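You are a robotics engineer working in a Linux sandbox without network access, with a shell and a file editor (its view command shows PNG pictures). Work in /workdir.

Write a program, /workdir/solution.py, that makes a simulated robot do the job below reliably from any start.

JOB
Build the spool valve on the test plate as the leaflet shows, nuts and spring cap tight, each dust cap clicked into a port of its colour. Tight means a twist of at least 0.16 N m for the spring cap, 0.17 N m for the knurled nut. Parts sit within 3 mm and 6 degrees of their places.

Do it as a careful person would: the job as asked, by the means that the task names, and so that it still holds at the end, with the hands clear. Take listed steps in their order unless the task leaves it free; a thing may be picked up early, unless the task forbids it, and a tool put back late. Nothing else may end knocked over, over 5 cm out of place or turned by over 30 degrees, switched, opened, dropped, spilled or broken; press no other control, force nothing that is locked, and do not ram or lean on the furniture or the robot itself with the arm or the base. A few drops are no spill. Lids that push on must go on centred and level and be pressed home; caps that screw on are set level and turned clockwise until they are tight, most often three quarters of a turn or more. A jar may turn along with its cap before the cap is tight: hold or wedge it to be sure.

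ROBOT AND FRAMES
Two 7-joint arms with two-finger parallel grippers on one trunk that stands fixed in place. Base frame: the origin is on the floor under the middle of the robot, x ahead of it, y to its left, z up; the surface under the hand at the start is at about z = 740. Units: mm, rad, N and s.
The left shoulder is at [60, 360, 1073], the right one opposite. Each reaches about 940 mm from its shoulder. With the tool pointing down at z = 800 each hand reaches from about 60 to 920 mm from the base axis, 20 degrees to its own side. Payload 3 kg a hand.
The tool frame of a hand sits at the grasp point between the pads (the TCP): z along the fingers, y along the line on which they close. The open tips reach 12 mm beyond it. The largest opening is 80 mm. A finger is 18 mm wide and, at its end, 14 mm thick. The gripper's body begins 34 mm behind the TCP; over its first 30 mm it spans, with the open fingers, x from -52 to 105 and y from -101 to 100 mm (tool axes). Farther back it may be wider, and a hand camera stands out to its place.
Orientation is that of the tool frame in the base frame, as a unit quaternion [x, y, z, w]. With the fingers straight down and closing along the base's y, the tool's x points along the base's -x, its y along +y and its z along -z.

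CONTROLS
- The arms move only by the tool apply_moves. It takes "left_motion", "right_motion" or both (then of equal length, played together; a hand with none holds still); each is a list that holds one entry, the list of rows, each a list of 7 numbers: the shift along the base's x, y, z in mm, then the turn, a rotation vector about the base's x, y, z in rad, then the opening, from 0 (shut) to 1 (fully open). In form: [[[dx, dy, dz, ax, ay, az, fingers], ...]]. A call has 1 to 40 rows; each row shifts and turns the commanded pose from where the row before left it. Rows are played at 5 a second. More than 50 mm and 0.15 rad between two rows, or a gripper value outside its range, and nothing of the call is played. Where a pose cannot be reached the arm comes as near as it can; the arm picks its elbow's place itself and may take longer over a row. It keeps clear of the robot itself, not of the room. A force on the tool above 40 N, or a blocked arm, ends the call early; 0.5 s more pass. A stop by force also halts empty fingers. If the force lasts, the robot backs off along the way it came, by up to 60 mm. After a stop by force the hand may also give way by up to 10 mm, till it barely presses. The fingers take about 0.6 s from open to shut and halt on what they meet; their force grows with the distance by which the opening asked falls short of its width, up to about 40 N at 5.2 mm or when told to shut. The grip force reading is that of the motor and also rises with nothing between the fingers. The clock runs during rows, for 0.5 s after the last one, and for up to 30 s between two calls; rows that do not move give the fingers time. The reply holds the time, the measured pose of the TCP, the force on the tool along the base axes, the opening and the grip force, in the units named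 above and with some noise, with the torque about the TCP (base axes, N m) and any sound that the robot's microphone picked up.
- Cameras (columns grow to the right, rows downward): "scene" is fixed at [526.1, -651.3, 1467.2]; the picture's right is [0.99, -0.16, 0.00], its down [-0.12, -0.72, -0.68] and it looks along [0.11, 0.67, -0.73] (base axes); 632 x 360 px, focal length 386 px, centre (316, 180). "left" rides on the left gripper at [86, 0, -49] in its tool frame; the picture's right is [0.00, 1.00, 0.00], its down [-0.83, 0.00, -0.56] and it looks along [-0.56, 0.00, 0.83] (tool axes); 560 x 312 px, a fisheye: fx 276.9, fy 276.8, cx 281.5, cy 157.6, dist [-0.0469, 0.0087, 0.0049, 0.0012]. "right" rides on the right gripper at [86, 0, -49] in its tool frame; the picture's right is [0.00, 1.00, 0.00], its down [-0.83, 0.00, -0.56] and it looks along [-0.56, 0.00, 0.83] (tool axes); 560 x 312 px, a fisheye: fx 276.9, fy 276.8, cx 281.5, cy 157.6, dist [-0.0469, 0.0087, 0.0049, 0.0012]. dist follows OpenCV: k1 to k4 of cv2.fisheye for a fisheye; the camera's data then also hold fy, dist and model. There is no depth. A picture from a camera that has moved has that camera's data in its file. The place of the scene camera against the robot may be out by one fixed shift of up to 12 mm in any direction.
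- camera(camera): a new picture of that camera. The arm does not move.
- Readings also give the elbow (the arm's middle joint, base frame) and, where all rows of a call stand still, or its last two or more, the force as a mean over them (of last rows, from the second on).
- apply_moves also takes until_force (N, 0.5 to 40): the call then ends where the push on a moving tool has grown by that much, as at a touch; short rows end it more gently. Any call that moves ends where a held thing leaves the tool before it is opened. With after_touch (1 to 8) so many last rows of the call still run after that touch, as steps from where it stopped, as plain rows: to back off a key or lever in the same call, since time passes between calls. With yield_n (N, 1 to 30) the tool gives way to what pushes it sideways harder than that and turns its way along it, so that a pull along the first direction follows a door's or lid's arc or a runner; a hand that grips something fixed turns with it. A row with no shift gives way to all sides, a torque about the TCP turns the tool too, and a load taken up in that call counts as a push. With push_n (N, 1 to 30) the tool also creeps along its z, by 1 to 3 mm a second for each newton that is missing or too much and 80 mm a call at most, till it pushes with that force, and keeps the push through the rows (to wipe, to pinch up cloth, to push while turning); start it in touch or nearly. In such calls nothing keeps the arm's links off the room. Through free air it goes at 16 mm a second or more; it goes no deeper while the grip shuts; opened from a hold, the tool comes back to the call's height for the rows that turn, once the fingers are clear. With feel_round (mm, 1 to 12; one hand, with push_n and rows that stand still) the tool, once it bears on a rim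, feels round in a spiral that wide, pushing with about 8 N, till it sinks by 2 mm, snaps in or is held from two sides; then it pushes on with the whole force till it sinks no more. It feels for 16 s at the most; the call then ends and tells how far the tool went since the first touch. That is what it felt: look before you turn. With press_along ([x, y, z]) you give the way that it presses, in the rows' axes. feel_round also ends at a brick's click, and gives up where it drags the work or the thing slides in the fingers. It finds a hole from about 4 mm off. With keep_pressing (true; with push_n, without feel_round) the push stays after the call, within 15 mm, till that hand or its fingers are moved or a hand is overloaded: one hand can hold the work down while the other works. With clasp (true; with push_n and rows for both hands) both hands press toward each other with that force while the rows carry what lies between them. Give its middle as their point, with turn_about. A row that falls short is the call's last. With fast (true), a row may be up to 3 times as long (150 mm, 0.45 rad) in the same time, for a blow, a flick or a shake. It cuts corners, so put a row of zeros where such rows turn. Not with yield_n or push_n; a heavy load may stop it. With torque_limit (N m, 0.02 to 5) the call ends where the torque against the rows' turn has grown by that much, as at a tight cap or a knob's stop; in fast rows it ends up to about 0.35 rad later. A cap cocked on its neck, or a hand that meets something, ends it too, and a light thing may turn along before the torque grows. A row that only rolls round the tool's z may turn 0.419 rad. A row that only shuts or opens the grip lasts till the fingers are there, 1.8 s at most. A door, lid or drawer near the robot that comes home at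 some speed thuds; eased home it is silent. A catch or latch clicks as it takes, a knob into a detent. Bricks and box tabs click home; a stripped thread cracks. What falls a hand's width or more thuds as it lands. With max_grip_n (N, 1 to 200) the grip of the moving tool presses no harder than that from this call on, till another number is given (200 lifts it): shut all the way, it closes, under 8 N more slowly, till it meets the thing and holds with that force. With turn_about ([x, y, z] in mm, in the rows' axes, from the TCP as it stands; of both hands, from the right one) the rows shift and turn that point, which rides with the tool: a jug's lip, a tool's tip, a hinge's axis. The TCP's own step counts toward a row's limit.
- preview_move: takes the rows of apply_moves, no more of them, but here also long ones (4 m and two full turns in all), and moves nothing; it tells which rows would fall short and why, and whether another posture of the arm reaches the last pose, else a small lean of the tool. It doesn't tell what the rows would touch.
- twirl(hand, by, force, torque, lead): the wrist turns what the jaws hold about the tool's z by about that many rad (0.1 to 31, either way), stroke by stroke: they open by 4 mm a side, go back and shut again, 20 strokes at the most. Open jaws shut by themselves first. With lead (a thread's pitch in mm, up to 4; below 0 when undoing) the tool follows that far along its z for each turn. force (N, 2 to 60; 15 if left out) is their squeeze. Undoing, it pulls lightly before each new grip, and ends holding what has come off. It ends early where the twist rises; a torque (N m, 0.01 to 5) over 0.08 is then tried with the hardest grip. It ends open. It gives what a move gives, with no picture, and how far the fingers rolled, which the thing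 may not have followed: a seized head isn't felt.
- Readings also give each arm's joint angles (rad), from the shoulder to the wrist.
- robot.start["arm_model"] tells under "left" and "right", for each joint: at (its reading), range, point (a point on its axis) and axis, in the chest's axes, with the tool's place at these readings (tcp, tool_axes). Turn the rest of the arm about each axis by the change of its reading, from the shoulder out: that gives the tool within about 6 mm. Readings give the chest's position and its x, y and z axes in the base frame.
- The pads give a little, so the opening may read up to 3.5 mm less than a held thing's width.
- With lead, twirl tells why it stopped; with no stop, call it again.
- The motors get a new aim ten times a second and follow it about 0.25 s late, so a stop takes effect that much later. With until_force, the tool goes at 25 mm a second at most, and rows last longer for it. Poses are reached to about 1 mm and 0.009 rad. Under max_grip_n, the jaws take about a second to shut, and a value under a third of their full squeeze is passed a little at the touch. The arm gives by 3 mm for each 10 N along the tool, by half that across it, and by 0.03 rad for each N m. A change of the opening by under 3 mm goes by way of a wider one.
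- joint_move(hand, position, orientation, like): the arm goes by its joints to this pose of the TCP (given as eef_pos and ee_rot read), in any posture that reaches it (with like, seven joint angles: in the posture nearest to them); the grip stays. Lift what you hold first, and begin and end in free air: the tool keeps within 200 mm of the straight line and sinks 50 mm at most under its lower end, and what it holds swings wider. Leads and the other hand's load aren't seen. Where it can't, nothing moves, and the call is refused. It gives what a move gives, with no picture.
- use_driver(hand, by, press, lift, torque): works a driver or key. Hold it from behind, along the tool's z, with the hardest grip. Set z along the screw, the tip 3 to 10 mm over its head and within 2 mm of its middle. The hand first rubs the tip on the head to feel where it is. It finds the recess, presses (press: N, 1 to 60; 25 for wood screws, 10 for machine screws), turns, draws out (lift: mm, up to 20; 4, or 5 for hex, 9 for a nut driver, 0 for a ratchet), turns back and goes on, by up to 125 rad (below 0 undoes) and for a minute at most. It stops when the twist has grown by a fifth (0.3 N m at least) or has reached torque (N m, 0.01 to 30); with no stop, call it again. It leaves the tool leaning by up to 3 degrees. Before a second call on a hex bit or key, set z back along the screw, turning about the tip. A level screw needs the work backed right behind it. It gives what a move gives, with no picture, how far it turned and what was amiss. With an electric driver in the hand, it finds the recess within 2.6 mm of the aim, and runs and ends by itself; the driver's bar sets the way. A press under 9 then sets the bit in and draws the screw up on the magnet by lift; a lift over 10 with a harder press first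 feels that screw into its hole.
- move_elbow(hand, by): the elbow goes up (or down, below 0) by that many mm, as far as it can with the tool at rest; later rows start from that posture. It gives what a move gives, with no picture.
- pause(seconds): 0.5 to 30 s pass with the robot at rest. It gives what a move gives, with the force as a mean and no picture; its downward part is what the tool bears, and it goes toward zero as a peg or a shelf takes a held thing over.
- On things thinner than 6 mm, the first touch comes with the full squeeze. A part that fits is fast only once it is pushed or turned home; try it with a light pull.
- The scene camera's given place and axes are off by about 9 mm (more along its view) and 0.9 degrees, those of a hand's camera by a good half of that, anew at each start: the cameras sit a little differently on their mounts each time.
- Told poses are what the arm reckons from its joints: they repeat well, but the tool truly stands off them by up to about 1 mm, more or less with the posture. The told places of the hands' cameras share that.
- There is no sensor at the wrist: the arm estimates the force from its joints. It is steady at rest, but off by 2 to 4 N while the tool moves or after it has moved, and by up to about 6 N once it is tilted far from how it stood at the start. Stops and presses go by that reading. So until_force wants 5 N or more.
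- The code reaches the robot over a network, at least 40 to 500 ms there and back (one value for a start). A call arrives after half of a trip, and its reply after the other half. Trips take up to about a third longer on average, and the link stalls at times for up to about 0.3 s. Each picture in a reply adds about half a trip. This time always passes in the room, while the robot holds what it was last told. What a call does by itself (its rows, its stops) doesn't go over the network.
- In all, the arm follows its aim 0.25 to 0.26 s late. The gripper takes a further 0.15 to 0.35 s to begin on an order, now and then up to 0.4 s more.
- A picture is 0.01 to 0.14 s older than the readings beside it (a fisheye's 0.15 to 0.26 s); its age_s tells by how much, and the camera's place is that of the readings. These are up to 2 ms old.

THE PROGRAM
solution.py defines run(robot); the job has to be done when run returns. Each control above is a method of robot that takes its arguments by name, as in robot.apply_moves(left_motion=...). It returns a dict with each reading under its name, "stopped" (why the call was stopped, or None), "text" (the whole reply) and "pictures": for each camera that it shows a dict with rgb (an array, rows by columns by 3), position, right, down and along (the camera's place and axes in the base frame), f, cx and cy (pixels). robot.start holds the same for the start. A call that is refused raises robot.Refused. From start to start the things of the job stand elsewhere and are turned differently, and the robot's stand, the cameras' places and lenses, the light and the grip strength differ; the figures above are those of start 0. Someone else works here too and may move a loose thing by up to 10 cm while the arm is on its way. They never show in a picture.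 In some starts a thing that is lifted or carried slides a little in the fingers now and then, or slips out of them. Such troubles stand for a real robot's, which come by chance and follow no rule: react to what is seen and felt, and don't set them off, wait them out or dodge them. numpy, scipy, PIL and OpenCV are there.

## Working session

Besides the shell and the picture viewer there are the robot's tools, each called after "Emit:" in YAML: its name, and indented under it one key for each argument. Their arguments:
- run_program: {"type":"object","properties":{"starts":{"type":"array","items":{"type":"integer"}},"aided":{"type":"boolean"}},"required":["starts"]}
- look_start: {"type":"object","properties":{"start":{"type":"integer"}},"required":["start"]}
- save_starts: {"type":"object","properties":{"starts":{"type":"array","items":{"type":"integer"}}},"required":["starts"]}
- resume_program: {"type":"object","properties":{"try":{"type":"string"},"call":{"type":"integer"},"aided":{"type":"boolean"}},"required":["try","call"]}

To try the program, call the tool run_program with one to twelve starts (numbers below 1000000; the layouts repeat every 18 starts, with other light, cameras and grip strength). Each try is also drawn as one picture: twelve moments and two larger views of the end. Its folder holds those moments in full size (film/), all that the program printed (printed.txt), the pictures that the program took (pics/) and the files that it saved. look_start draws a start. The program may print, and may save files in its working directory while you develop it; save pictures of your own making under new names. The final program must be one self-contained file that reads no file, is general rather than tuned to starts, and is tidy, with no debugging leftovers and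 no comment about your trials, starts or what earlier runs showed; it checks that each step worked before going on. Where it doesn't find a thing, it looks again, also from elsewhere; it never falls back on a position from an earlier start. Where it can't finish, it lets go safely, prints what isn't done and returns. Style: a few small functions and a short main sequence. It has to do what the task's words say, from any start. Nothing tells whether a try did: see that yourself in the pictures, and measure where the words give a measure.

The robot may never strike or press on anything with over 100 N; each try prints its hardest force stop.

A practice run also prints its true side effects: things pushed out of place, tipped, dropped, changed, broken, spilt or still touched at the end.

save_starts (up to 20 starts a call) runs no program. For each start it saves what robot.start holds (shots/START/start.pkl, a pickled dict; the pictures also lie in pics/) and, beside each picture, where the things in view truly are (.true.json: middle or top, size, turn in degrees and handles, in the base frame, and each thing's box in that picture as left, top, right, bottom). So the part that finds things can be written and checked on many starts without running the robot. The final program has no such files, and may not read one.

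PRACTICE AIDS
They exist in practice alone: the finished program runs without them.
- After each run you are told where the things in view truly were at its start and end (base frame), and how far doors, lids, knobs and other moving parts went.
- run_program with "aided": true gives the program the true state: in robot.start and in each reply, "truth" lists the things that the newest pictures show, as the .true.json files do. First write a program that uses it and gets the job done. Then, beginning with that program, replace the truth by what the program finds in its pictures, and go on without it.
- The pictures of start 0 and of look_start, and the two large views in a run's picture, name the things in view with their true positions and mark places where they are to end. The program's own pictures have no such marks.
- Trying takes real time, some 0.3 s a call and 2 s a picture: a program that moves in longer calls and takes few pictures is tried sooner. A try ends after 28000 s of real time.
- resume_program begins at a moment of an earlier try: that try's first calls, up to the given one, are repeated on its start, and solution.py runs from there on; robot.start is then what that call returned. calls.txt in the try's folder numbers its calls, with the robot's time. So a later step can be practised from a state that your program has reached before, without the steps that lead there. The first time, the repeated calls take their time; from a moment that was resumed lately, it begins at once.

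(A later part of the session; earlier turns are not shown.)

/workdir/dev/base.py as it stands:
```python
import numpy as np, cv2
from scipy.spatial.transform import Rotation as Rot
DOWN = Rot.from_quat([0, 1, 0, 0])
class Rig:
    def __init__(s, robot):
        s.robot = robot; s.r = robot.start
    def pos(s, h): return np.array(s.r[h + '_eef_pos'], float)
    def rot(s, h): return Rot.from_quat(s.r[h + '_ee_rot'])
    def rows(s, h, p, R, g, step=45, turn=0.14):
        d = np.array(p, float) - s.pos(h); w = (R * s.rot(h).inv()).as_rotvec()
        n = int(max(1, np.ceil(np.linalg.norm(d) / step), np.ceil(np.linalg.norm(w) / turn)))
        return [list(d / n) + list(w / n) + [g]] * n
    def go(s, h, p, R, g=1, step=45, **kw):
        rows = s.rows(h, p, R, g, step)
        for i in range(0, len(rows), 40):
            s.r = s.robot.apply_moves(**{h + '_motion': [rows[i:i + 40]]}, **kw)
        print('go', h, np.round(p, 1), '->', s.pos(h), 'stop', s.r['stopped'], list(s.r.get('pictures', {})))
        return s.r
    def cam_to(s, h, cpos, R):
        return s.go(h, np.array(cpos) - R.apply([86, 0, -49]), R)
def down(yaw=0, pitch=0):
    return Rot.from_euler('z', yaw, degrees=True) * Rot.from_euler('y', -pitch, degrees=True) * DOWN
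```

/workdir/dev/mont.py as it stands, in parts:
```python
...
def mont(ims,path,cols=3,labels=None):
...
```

View /workdir/pics/m0.png

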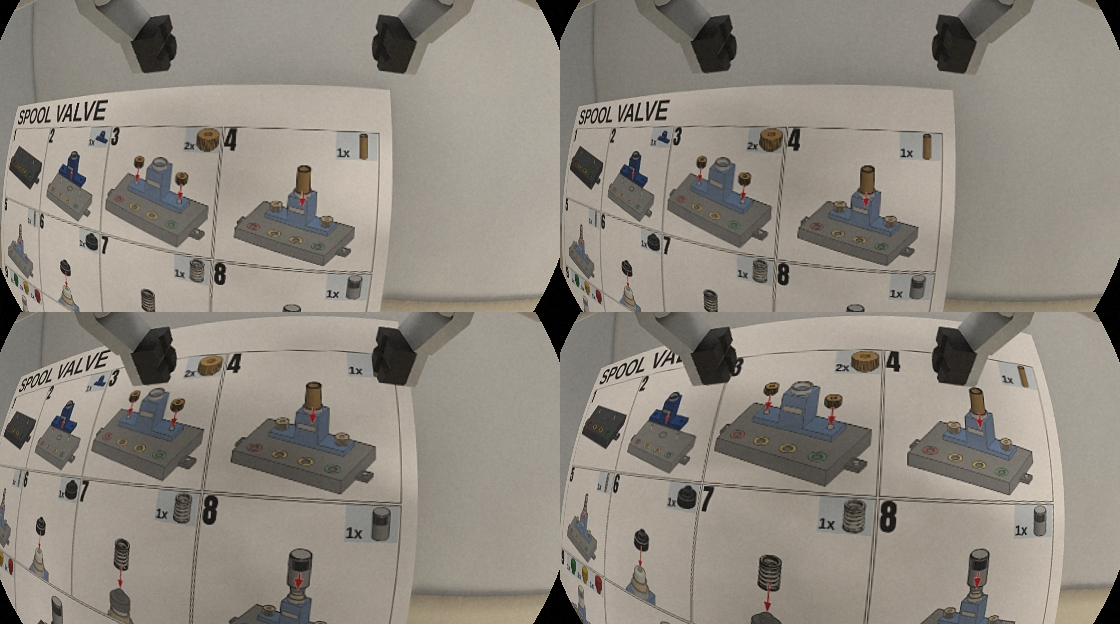

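View /workdir/pics/m1.png

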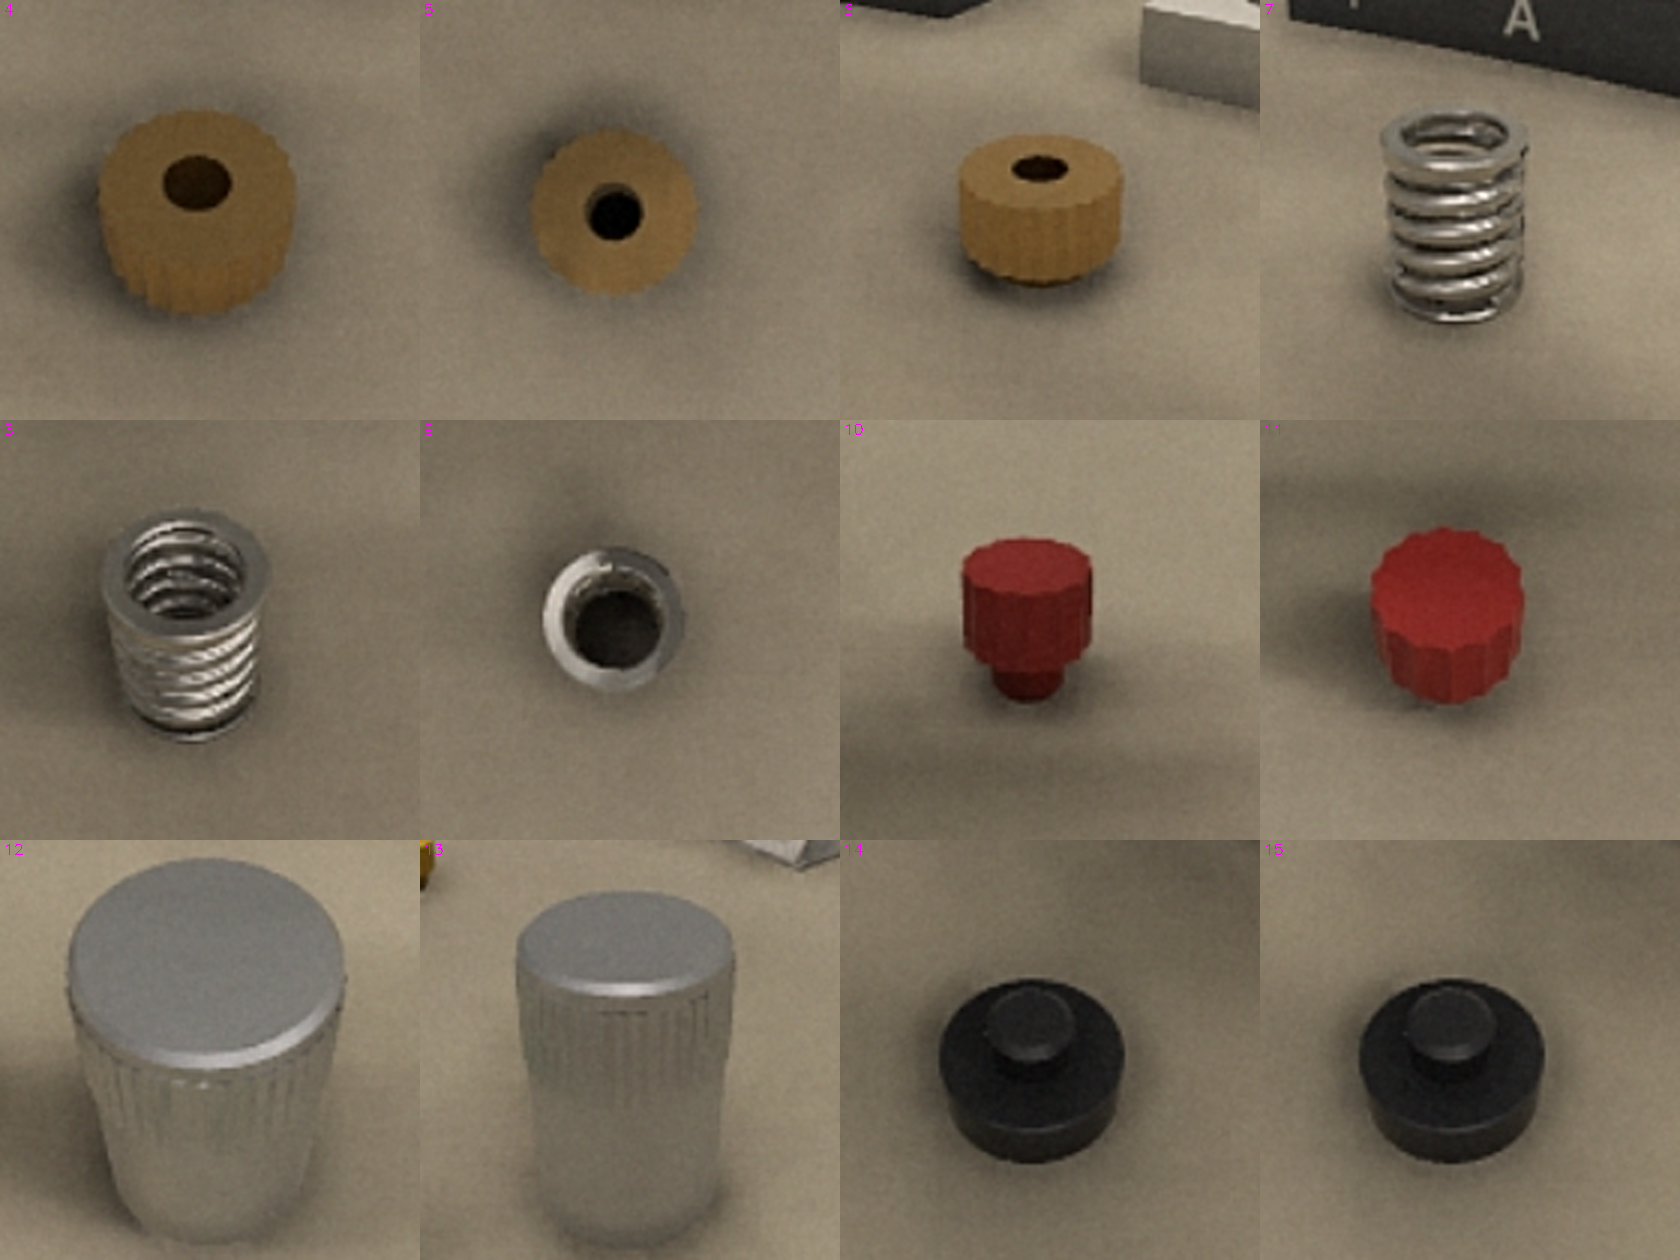

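View /workdir/pics/m2.png

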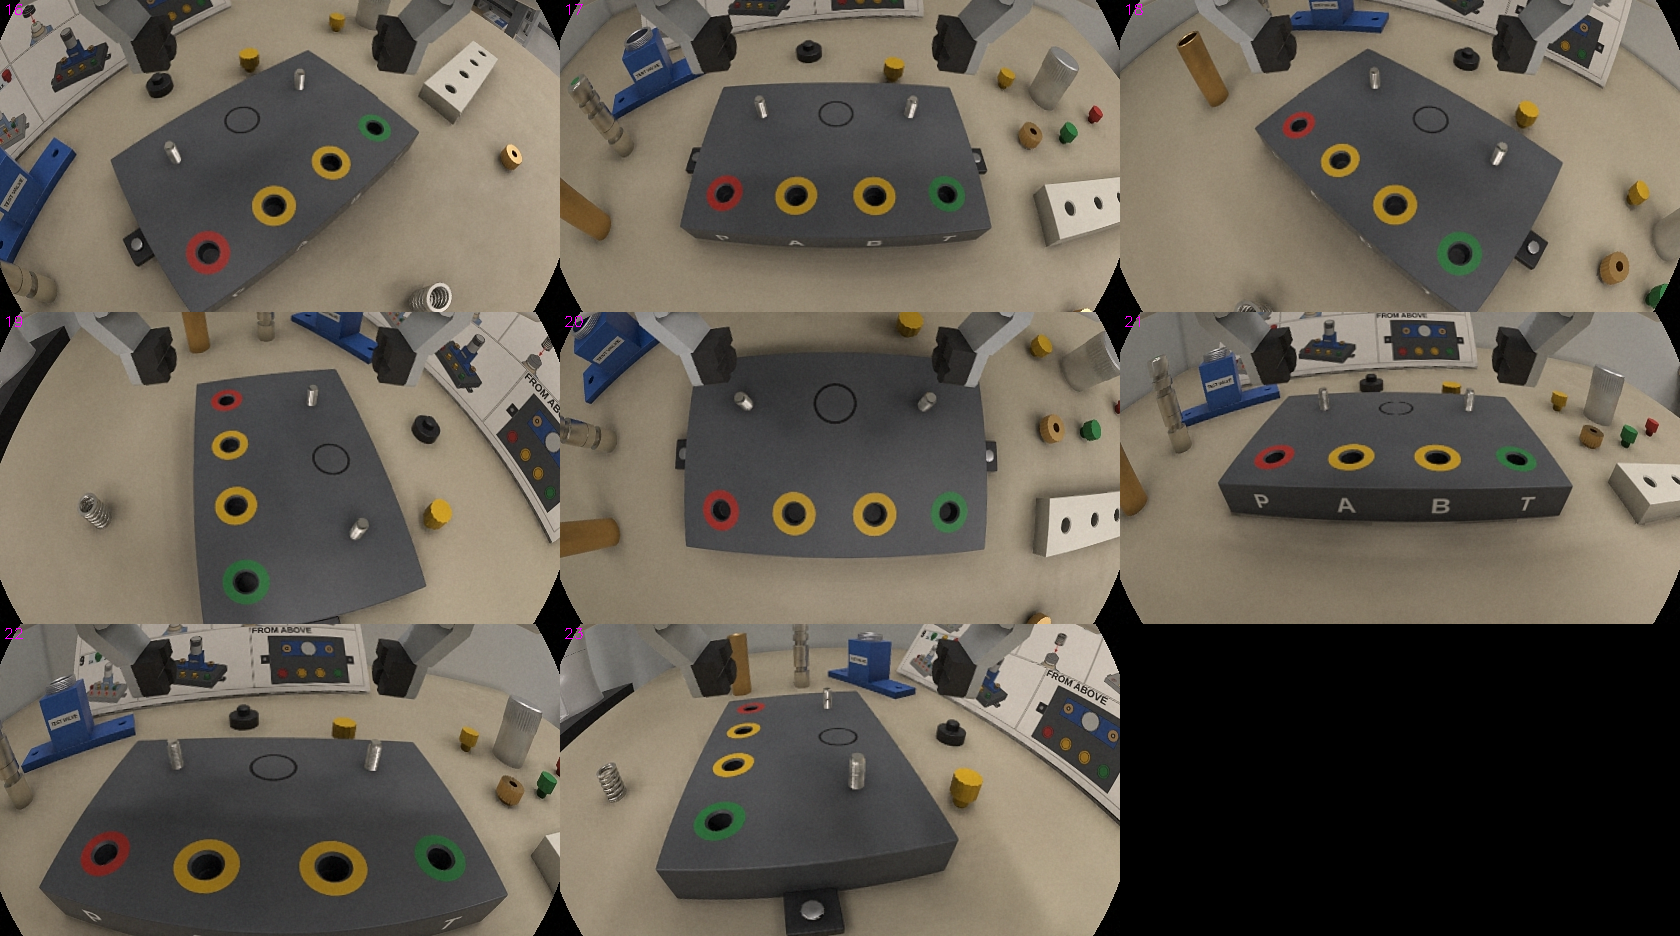

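View /workdir/pics/m3.png

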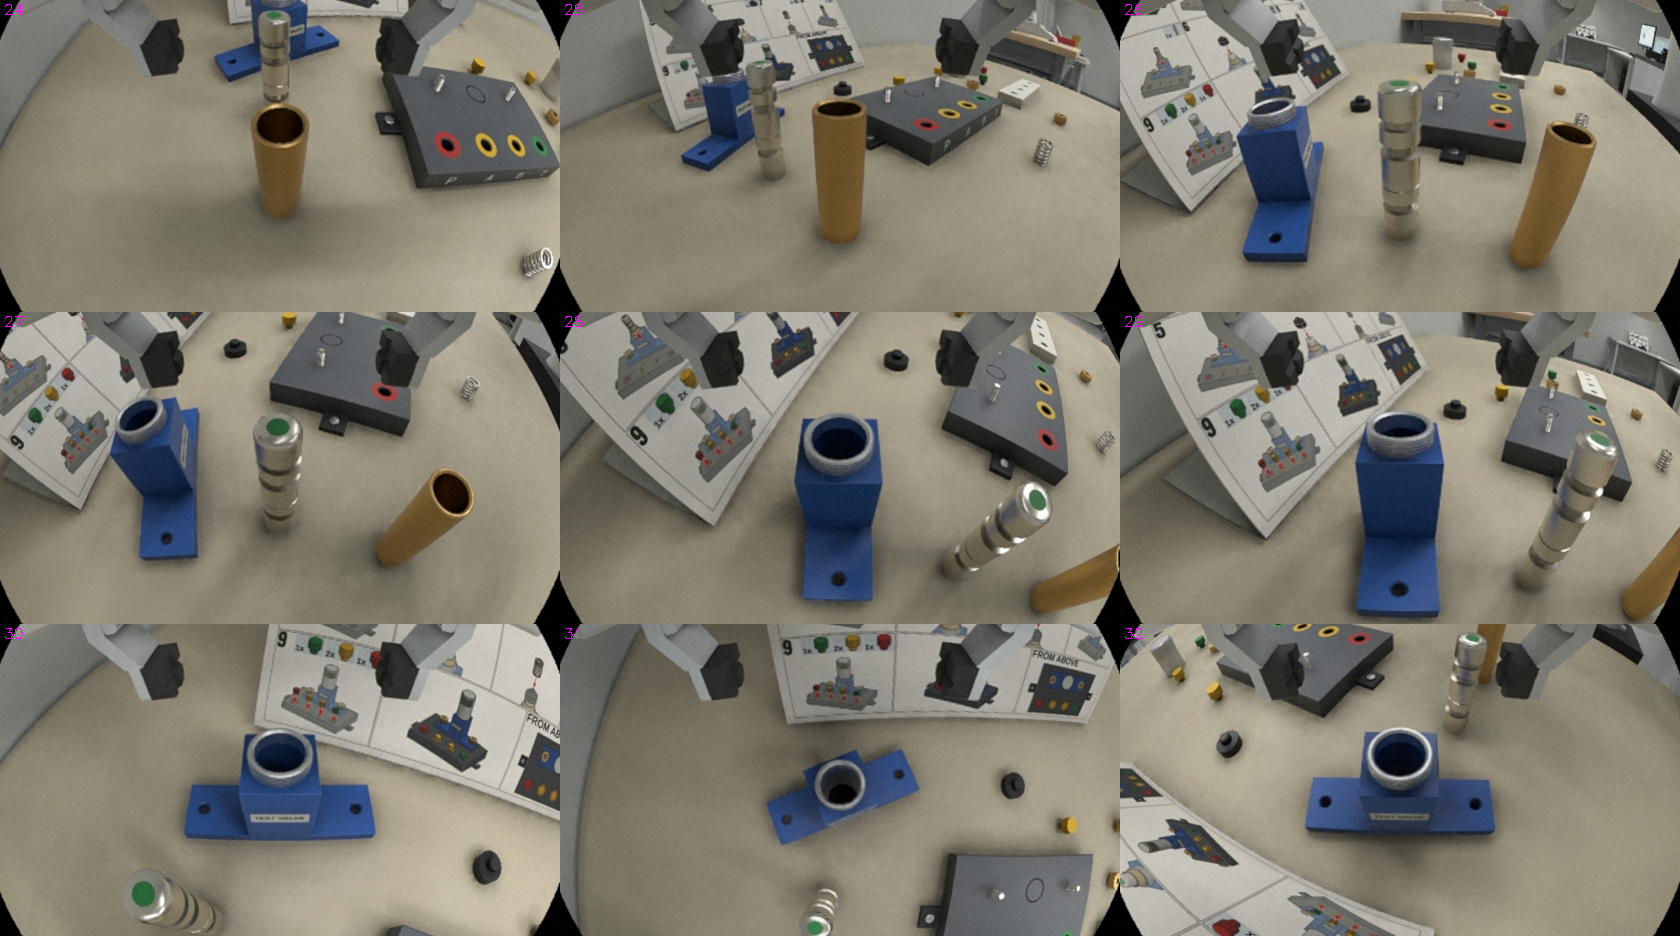

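```bash
cd /workdir; cat > dev/cam.py <<'EOF'
import numpy as np, cv2, pickle
from scipy.spatial.transform import Rotation as Rot
from scipy.optimize import least_squares
from scipy.ndimage import map_coordinates
class View:
    def __init__(s, p, mount=np.zeros(6)):
        s.p=p; s.rgb=p['rgb']; s.set(mount)
    def set(s,m):
        p=s.p
        A=np.array([p['right'],p['down'],p['along']],float).T
        u,_,vt=np.linalg.svd(A); A=u@vt
        s.c=np.array(p['position'])+A@m[:3]
        s.A=A@Rot.from_rotvec(m[3:]).as_matrix()
        return s
    def proj(s,P):
        p=s.p
        q=(np.asarray(P,float)-s.c)@s.A
        r=np.hypot(q[...,0],q[...,1])+1e-9
        if 'dist' in p:
            t=np.arctan2(r,q[...,2]); k=p['dist']; t2=t*t
            d=t*(1+t2*(k[0]+t2*(k[1]+t2*(k[2]+t2*k[3]))))/r
        else: d=1/q[...,2]
        return np.stack([p['f']*d*q[...,0]+p['cx'],p.get('fy',p['f'])*d*q[...,1]+p['cy']],-1)
    def ray(s,uv):
        p=s.p; uv=np.asarray(uv,float)
        x=(uv[...,0]-p['cx'])/p['f']; y=(uv[...,1]-p['cy'])/p.get('fy',p['f'])
        d=np.hypot(x,y)+1e-9
        if 'dist' in p:
            k=p['dist']; t=d.copy()
            for _ in range(8):
                t2=t*t; t=d/(1+t2*(k[0]+t2*(k[1]+t2*(k[2]+t2*k[3]))))
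        else: t=np.arctan(d)
        return np.stack([np.sin(t)*x/d,np.sin(t)*y/d,np.cos(t)],-1)@s.A.T
    def hit(s,uv,z):
        r=s.ray(uv); return s.c+r*((z-s.c[2])/r[...,2])[...,None]
    def sample(s,uv,img=None):
        img=s.rgb if img is None else img
        uv=uv.astype(np.float32); sh=uv.shape[:-1]
        uv=uv.reshape(-1,sh[-1],2)
        o=cv2.remap(img.astype(np.float32),uv[...,0],uv[...,1],cv2.INTER_LINEAR)
        return o.reshape(*sh,-1)
    def ortho(s,x0,x1,y0,y1,z,k=4):
        X,Y=np.meshgrid(np.arange(x1,x0,-1/k),np.arange(y1,y0,-1/k),indexing='ij')
        return s.sample(s.proj(np.stack([X,Y,X*0+z],-1))).clip(0,255).astype(np.uint8)
    def side(s,c,w,z0,z1,k=5):
        d=np.array(c[:2])-s.c[:2]; d/=np.linalg.norm(d); l=np.array([d[1],-d[0]])
        Z,U=np.meshgrid(np.arange(z1,z0,-1/k),np.arange(-w,w,1/k),indexing='ij')
        return s.sample(s.proj(np.stack([c[0]+U*l[0],c[1]+U*l[1],Z],-1))).clip(0,255).astype(np.uint8)
def circle(c,r,n=48):
    a=np.arange(n)*2*np.pi/n
    return np.array(c)+r*np.stack([np.cos(a),np.sin(a),0*a],-1)
EOF
cat > dev/g1.py <<'EOF'
import sys; sys.path.insert(0,'dev')
from cam import *; from mont import mont
S=pickle.load(open('runs/004_start0/shots.pkl','rb'))
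V=[View(s) for s in S[16:24]]
def blobs(v):
    hsv=cv2.cvtColor(v.rgb,cv2.COLOR_RGB2HSV)
    m=((hsv[...,1]>95)&(hsv[...,2]>45)).astype(np.uint8)
    cs,hi=cv2.findContours(m,cv2.RETR_CCOMP,cv2.CHAIN_APPROX_NONE)
    out=[]
    for c,h in zip(cs,hi[0]):
        if h[3]<0 and len(c)>40:
            P=v.hit(c[:,0].astype(float),765)
            ce=(P.max(0)+P.min(0))/2
            r=np.linalg.norm(P-ce,axis=1)
            if r.std()<1 and 10<r.mean()<17: out.append((ce,r.mean()))
    return sorted(out,key=lambda o:-o[0][1])
for v in V: print([(np.round(c[:2],1).tolist(),round(r,1)) for c,r in blobs(v)])
mont([v.ortho(530,700,-160,100,765,2) for v in V],'pics/o.png',3)
EOF
python3 dev/g1.py
```

```text
[([581.8, 46.9], np.float64(13.4)), ([581.2, -3.1], np.float64(13.8)), ([580.6, -53.0], np.float64(13.7)), ([580.3, -102.8], np.float64(12.5))]
[([580.5, 46.7], np.float64(13.6)), ([580.0, -3.3], np.float64(13.8)), ([579.7, -53.4], np.float64(13.9)), ([578.7, -103.5], np.float64(12.9))]
[([579.5, 45.5], np.float64(13.5)), ([579.0, -4.2], np.float64(13.8)), ([578.7, -54.1], np.float64(13.8)), ([578.1, -104.1], np.float64(12.9))]
[([580.3, 43.6], np.float64(13.4)), ([579.4, -6.1], np.float64(13.9)), ([578.8, -55.8], np.float64(13.8)), ([578.2, -105.6], np.float64(13.0))]
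[([580.1, 46.6], np.float64(13.4)), ([579.9, -3.4], np.float64(13.7)), ([579.2, -53.8], np.float64(13.7)), ([578.7, -103.4], np.float64(12.6))]
[([580.1, 46.3], np.float64(13.5)), ([580.1, -3.6], np.float64(13.9)), ([579.1, -53.7], np.float64(13.8)), ([578.3, -103.2], np.float64(12.6))]
[([581.0, 47.3], np.float64(13.6)), ([580.5, -2.9], np.float64(13.8)), ([579.8, -53.0], np.float64(13.7)), ([579.2, -102.6], np.float64(12.9))]
[([580.5, 43.6], np.float64(13.3)), ([579.9, -5.8], np.float64(14.1)), ([579.3, -55.1], np.float64(13.9)), ([578.7, -104.8], np.float64(13.0))]
```

```bash
cd /workdir; cat > dev/g2.py <<'EOF'
import sys; sys.path.insert(0,'dev')
from cam import *; from mont import mont
np.set_printoptions(precision=2,suppress=True,linewidth=160)
S=pickle.load(open('runs/004_start0/shots.pkl','rb'))
V=[View(s) for s in S[16:24]]
def edges(v,c,r,w,n=48):
    P=circle(c,r,n); uv=v.proj(P); T=v.proj(circle(c,r,n)+np.cross([0,0,1],P-c)*0.01)-uv
    N=np.stack([T[:,1],-T[:,0]],-1); N/=np.linalg.norm(N,axis=1,keepdims=True)
    N*=np.sign(((uv-v.proj(c))*N).sum(1))[:,None]
    t=np.arange(-w,w+.01,.25)
    prof=v.sample(uv[:,None]+N[:,None]*t[None,:,None])
    prof=(prof/255)**2.2
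    g=np.linalg.norm(prof[:,4:]-prof[:,:-4],axis=2); tt=t[2:-2]
    wt=np.maximum(g-0.4*g.max(1,keepdims=True),0)
    off=(wt*tt).sum(1)/(wt.sum(1)+1e-9)
    return uv+N*off[:,None],N
obs=[]
def blobs(v):
    hsv=cv2.cvtColor(v.rgb,cv2.COLOR_RGB2HSV)
    m=((hsv[...,1]>95)&(hsv[...,2]>45)).astype(np.uint8)
    cs,hi=cv2.findContours(m,cv2.RETR_CCOMP,cv2.CHAIN_APPROX_NONE)
    out=[]
    for c,h in zip(cs,hi[0]):
        if h[3]<0 and len(c)>40:
            P=v.hit(c[:,0].astype(float),765)
            ce=(P.max(0)+P.min(0))/2
            r=np.linalg.norm(P-ce,axis=1)
            if r.std()<1 and 10<r.mean()<17: out.append((ce,r.mean()))
    return sorted(out,key=lambda o:-o[0][1])
for i,v in enumerate(V):
    for k,(c,r) in enumerate(blobs(v)):
        e,N=edges(v,c,14,2.5)
        P=v.hit(e,765)
        f=least_squares(lambda x:np.linalg.norm(P[:,:2]-x[:2],axis=1)-x[2],[c[0],c[1],14],loss='soft_l1',f_scale=.1)
        obs.append((i,k,v.proj(np.array([*f.x[:2],765]))))
        if i==1: print(f.x,np.std(f.fun))
def res(x):
    for v in V: v.set(x[:6]*[1,1,1,.01,.01,.01])
    u=np.array([-np.sin(x[9]),np.cos(x[9]),0])
    return np.concatenate([V[i].proj(x[6:9]+u*(1.5-k)*x[10])-uv for i,k,uv in obs])
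f=least_squares(res,[0,0,0,0,0,0,580,-28,765,0,50])
print(f.x,np.degrees(f.x[9]),f.fun.std()); print(f.fun.reshape(8,-1))
print('sd',np.sqrt(np.diag(np.linalg.inv(f.jac.T@f.jac)))*.5)
res(f.x)
pickle.dump(f.x,open('dev/fit0.pkl','wb'))
mont([V[i].ortho(540,700,-158,102,f.x[8],4) for i in (4,1)],'pics/o.png',1)
EOF
python3 dev/g2.py
```

```text
[580.58  46.64  13.34] 0.0603937089670302
[580.12  -3.48  13.4 ] 0.10182105048967476
[579.59 -53.51  13.41] 0.07781024390710198
[ 579.08 -103.57   13.49] 0.0911681762475021
[ -2.61   0.26  -0.17  -0.48   0.59  -0.87 580.63 -30.27 765.44   0.    50.07] 0.025948083806723324 0.15988210176713252
[[-0.09 -0.08 -0.13 -0.04  0.02  0.01 -0.03 -0.05]
 [-0.08 -0.19  0.06 -0.25  0.06 -0.23  0.11 -0.21]
 [-0.24 -0.03 -0.25 -0.03 -0.37 -0.05 -0.6  -0.09]
 [ 0.2   0.18  0.15  0.25  0.11  0.23  0.01  0.12]
 [ 0.18  0.07  0.24 -0.05  0.2   0.08 -0.06  0.14]
 [-0.22  0.22 -0.06  0.1   0.18  0.06  0.15 -0.05]
 [-0.12  0.13  0.01  0.06  0.11  0.03  0.05 -0.08]
 [ 0.08 -0.12  0.1   0.08  0.1   0.    0.11 -0.21]]
sd [0.34 0.41 0.5  0.19 0.18 0.22 0.16 0.15 0.26 0.   0.15]
```

View /workdir/pics/o.png

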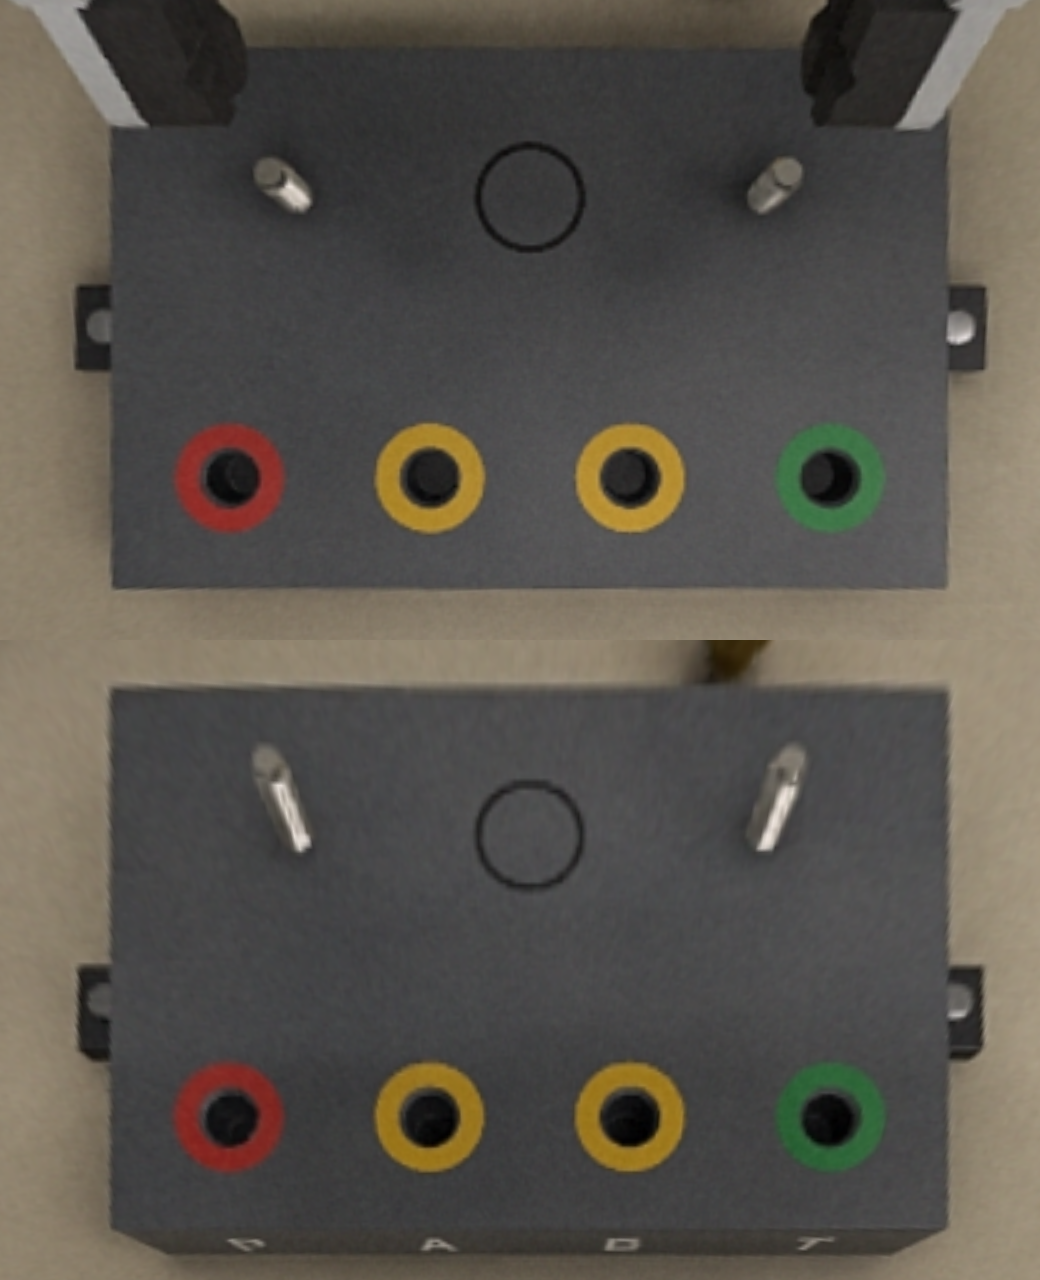

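```bash
cd /workdir; cat > dev/g3.py <<'EOF'
import sys; sys.path.insert(0,'dev')
from cam import *; from mont import mont
np.set_printoptions(precision=2,suppress=True,linewidth=160)
S=pickle.load(open('runs/004_start0/shots.pkl','rb'))
x=pickle.load(open('dev/fit0.pkl','rb')); m=x[:6]*[1,1,1,.01,.01,.01]
def draw(i,c,circs,m=m,half=50,k=4):
    v=View(S[i],m); zc=np.mean([z for z,r in circs])
    u=np.round(v.proj([*c,zc])).astype(int)
    M=np.array([[k,0,-k*(u[0]-half)],[0,k,-k*(u[1]-half)]],float)
    im=cv2.warpAffine(v.rgb,M,(2*half*k,2*half*k),flags=cv2.INTER_CUBIC)
    im=(255*(im/255)**.7).astype(np.uint8)
    for z,r in circs:
        for p in v.proj(circle([*c,z],r,40))@M[:,:2].T+M[:,2]: cv2.circle(im,tuple(np.round(p).astype(int).tolist()),1,(0,255,255),-1)
    return im[::-1,::-1]
ims=[]
ims+=[draw(i,(461.3,-223),[(756.4,12.5),(756.4,4.2),(744.4,12.5),(740.4,8)]) for i in (4,6)]
ims+=[draw(i,(463,-40),[(766.4,10),(766.4,7),(740.4,10)]) for i in (7,8)]
ims+=[draw(i,(686,-380),[(762.4,10),(749.4,10),(740.4,6)]) for i in (10,11)]
ims+=[draw(14,(765,2),[(759.4,6),(751.4,14.5),(740.4,14.5)])]
ims+=[draw(13,(717,-289),[(809.4,20),(807.4,22),(785,22),(740.4,21)],half=66,k=3)]
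ims+=[draw(i,(650.6,-88.3),[(765.4,4),(783.4,4),(785.4,3)]) for i in (22,23)]
ims+=[draw(i,(650.6,27.7),[(765.4,4),(783.4,4),(785.4,3)]) for i in (22,20)]
mont(ims,'pics/o.png',4)
EOF
python3 dev/g3.py
```

```text
(no output)
```

View /workdir/pics/o.png

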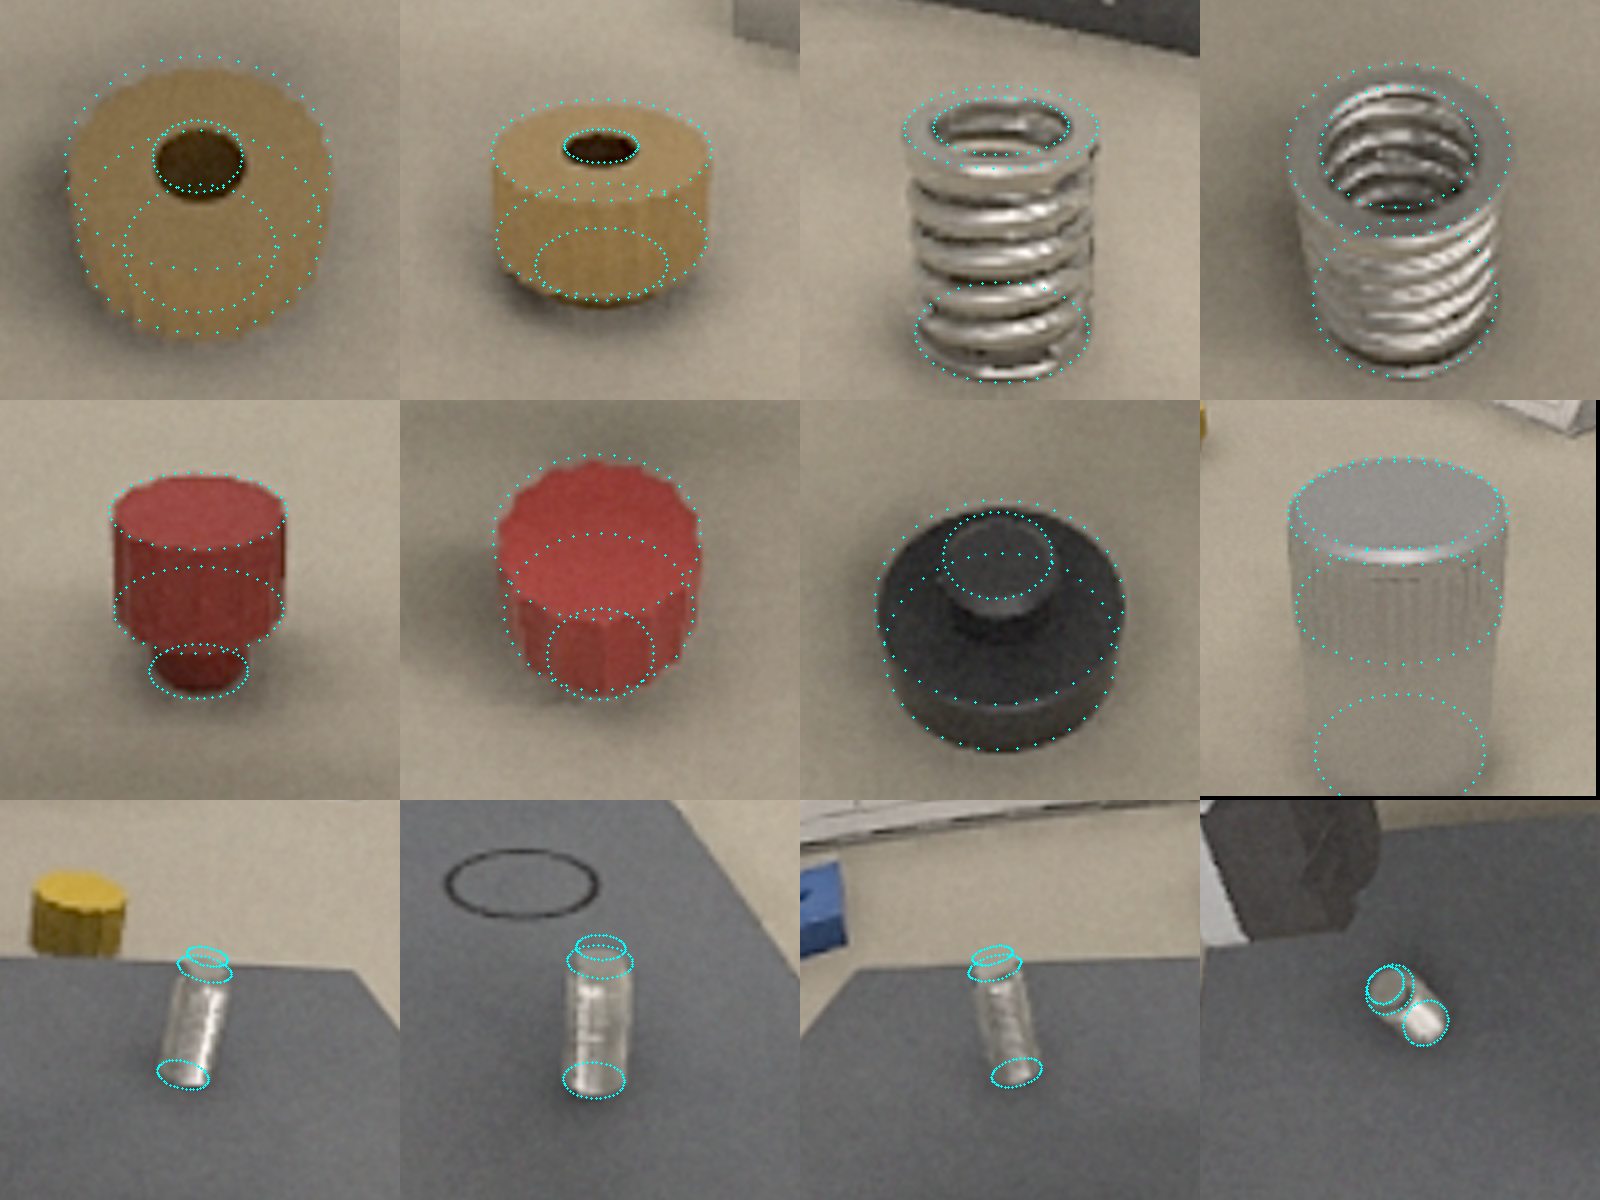

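```bash
cd /workdir; cat > dev/e3.py <<'EOF'
import pickle
def run(robot):
    np.set_printoptions(precision=2, suppress=True, linewidth=160)
    g = Rig(robot)
    shots = []
    def snap(h, tag):
        robot.pause(seconds=0.5)
        r = robot.camera(camera=h)
        p = dict(r['pictures'][h]); p['tag'] = tag; p['r'] = {k: v for k, v in g.r.items() if k != 'pictures'}; p['hand'] = h
        shots.append(p)
    def mv(h, rows, **kw):
        p0 = g.pos(h); R0 = g.rot(h)
        g.r = robot.apply_moves(**{h + '_motion': [rows]}, **kw)
        print(np.sum(rows, 0)[:6], '->', g.pos(h) - p0, (g.rot(h) * R0.inv()).as_rotvec() * 1000, g.pos(h), g.r[h + '_ft_force'], g.r['t'])
    g.go('left', [450, 400, 1080], down())
    g.go('right', [650, -30, 900], down())
    h = 'right'
    Z = [0, 0, 0, 0, 0, 0, 1]
    for i in range(2):
        g.r = robot.pause(seconds=1); print('pause', g.pos(h))
    for i in range(2): mv(h, [Z])
    for d in (0.3, 0.3, 0.3, 0.3, -0.3, -0.3, -0.3, -0.3, 1, -1, 3, -3):
        mv(h, [[d, 0, 0, 0, 0, 0, 1]])
    for d in (0.3, 0.3, 0.3, -0.3, -0.3, -0.3, 1, -1):
        mv(h, [[0, d, 0, 0, 0, 0, 1]])
    for d in (-10, -10, -10, 10, 10, 10):
        mv(h, [[0, 0, d / 3, 0, 0, 0, 1]] * 3)
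    for d in (0.5, 0.5, -0.5, -0.5):
        mv(h, [[0, 0, 0, 0, 0, d / 4, 1]] * 4)
    print(robot.preview_move(right_motion=[[[300, 0, 0, 0, 0, 0, 1]]]))
    print(robot.preview_move(right_motion=[[[30, 0, 0, 0, 0, 0, 1], [0, 0, 0, 0, 0, -2.5, 1]]]))
    print(robot.preview_move(right_motion=[[[30, 0, 0, 0, 0, 0, 1]]]))
    g.go('right', [560, -120, 1000], down())
    g.go('left', [560, 130, 960], down(-90, 50))
    snap('left', 'side')
    g.go('left', [560, 230, 1000], down(-90, 56))
    snap('left', 'side')
    g.go('right', [560, -120, 1000], down(90))
    snap('left', 'front')
    g.go('left', [560, 30, 960], down(-90, 56))
    snap('left', 'front')
    g.go('left', [560, 230, 1000], down(-90, 56))
    g.go('right', [560, -120, 1000], down(0))
    for w in (1, .5, .25, 0):
        mv(h, [[0, 0, 0, 0, 0, 0, w]]); print(g.r['right_grip_width'], g.r['right_finger_force'])
        snap('right', 'fingers')
    pickle.dump(shots, open('shots.pkl', 'wb'))
EOF
cat dev/base.py dev/e3.py > solution.py
```

```text
(no output)
```

Emit:
run_program:
  starts: [0]

```text
start 0: the program ran to its end; ended at 64 s after 66 calls; force stops 0; side effects: none; picture: runs/005_start0/film.png
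truly, at the start (base frame, mm): valve body middle [733.0, 188.0, 779.0], turned 119.0 degrees; bronze sleeve middle [547.0, 187.0, 784.0], turned 90.0 degrees; passed spool middle [635.0, 191.0, 790.0], turned -74.0 degrees; spring seat middle [765.0, 2.0, 750.0], turned 171.0 degrees; coil spring middle [463.0, -40.0, 753.0], turned -114.0 degrees; spring cap middle [717.0, -289.0, 775.0], turned -52.0 degrees; knurled nut middle [647.0, -223.0, 748.0], turned 160.0 degrees; knurled nut middle [461.0, -223.0, 748.0], turned 9.0 degrees; red dust cap middle [686.0, -380.0, 751.0], turned -99.0 degrees; yellow dust cap middle [724.0, -87.0, 751.0], turned -162.0 degrees; yellow dust cap middle [728.0, -226.0, 751.0], turned 34.0 degrees; green dust cap middle [649.0, -286.0, 751.0], turned -171.0 degrees; plug holder middle [561.0, -305.0, 750.0], turned -90.0 degrees; leaflet middle [934.0, 65.0, 873.0], turned -80.0 degrees
truly, at the end (base frame, mm): valve body middle [733.0, 188.0, 779.0], turned 119.0 degrees; bronze sleeve middle [547.0, 187.0, 784.0], turned 90.0 degrees; passed spool middle [635.0, 191.0, 790.0], turned -74.0 degrees; spring seat middle [765.0, 2.0, 750.0], turned 171.0 degrees; coil spring middle [463.0, -40.0, 753.0], turned -114.0 degrees; spring cap middle [717.0, -289.0, 775.0], turned -52.0 degrees; knurled nut middle [647.0, -223.0, 748.0], turned 160.0 degrees; knurled nut middle [461.0, -223.0, 748.0], turned 9.0 degrees; red dust cap middle [686.0, -380.0, 751.0], turned -99.0 degrees; yellow dust cap middle [724.0, -87.0, 751.0], turned -162.0 degrees; yellow dust cap middle [728.0, -226.0, 751.0], turned 34.0 degrees; green dust cap middle [649.0, -286.0, 751.0], turned -171.0 degrees; plug holder middle [561.0, -305.0, 750.0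], turned -90.0 degrees; leaflet middle [934.0, 65.0, 873.0], turned -80.0 degrees
-0.5 -10.5] [ 0.  0. -2.] [649.6 -30.2 870.5] [2.5, 1.3, -0.4] 26.8
[ 0.  0. 10.  0.  0.  0.] -> [-0.1  0.4 10.8] [0. 0. 2.] [649.5 -29.8 881.3] [0.9, -0.2, -1.1] 28.0
[ 0.  0. 10.  0.  0.  0.] -> [-0.2  0.   9.8] [0. 0. 0.] [649.3 -29.8 891.1] [0.6, -0.6, -2.9] 29.1
[ 0.  0. 10.  0.  0.  0.] -> [ 0.   0.1 10.2] [0. 0. 0.] [649.3 -29.7 901.3] [2.0, -0.9, -1.0] 30.3
[0.  0.  0.  0.  0.  0.5] -> [ 0.4 -0.5 -0.5] [ -2.02  -0.   503.48] [649.7 -30.2 900.8] [0.4, -0.4, -0.4] 31.7
[0.  0.  0.  0.  0.  0.5] -> [-0.2  0.   0.5] [  5.75  -6.35 496.09] [649.5 -30.2 901.3] [0.8, 2.3, 0.4] 33.0
[ 0.   0.   0.   0.   0.  -0.5] -> [ 0.3 -0.5 -0.3] [  -1.03    2.02 -506.27] [649.8 -30.7 901. ] [2.2, 1.8, 0.0] 34.4
[ 0.   0.   0.   0.   0.  -0.5] -> [ 0.1  0.5 -0.1] [   1.02    2.15 -503.29] [649.9 -30.2 900.9] [0.1, -0.4, -0.8] 35.7
{'stopped': None, 'text': 'right hand would fall short: row 1 (row 1: the arm is stretched; short by 153.0 mm and 0.0 rad; no clear posture reaches the last pose from here)', 'right hand would fall short': 'row 1 (row 1: the arm is stretched; short by 153.0 mm and 0.0 rad; no clear posture reaches the last pose from here)', 'pictures': {}}
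{'stopped': None, 'text': 'right hand would fall short: row 2 (row 2: joint 7 at its end (1 is at the shoulder); short by 0.0 mm and 0.332 rad; another posture of the arm reaches the last pose)', 'right hand would fall short': 'row 2 (row 2: joint 7 at its end (1 is at the shoulder); short by 0.0 mm and 0.332 rad; another posture of the arm reaches the last pose)', 'pictures': {}}
{'stopped': None, 'text': 'every row is in reach', 'every row is in reach': '', 'pictures': {}}
go right [ 560 -120 1000] -> [ 559.5 -119.6  999.3] stop None []
go left [560 130 960] -> [559.7 130.  960.4] stop None []
go left [ 560  230 1000] -> [559.1 231.  999.5] stop None []
go right [ 560 -120 1000] -> [ 560.2 -119.6  999.8] stop None []
go left [560  30 960] -> [560.1  30.3 960.8] stop None []
go left [ 560  230 1000] -> [ 559.7  228.5 1000.1] stop None []
go right [ 560 -120 1000] -> [ 560.4 -119.8 1000.1] stop None []
[0 0 0 0 0 0] -> [ 0.1 -0.1  0. ] [-0.01 -2.    4.  ] [ 560.5 -119.9 1000.1] [2.3, -0.7, -1.6] 56.1
80.0 0.0
[0. 0. 0. 0. 0. 0.] -> [ 0.   0.  -0.1] [0. 0. 0.] [ 560.5 -119.9 1000. ] [1.9, -0.7, -1.4] 58.4
40.0 0.0
[0. 0. 0. 0. 0. 0.] -> [0.  0.  0.1] [0. 0. 0.] [ 560.5 -119.9 1000.1] [1.6, -0.7, -1.1] 60.7
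20.0 0.0
[0 0 0 0 0 0] -> [0. 0. 0.] [0. 0. 0.] [ 560.5 -119.9 1000.1] [1.8, -0.4, -0.8] 63.2
0.0 30.3
```

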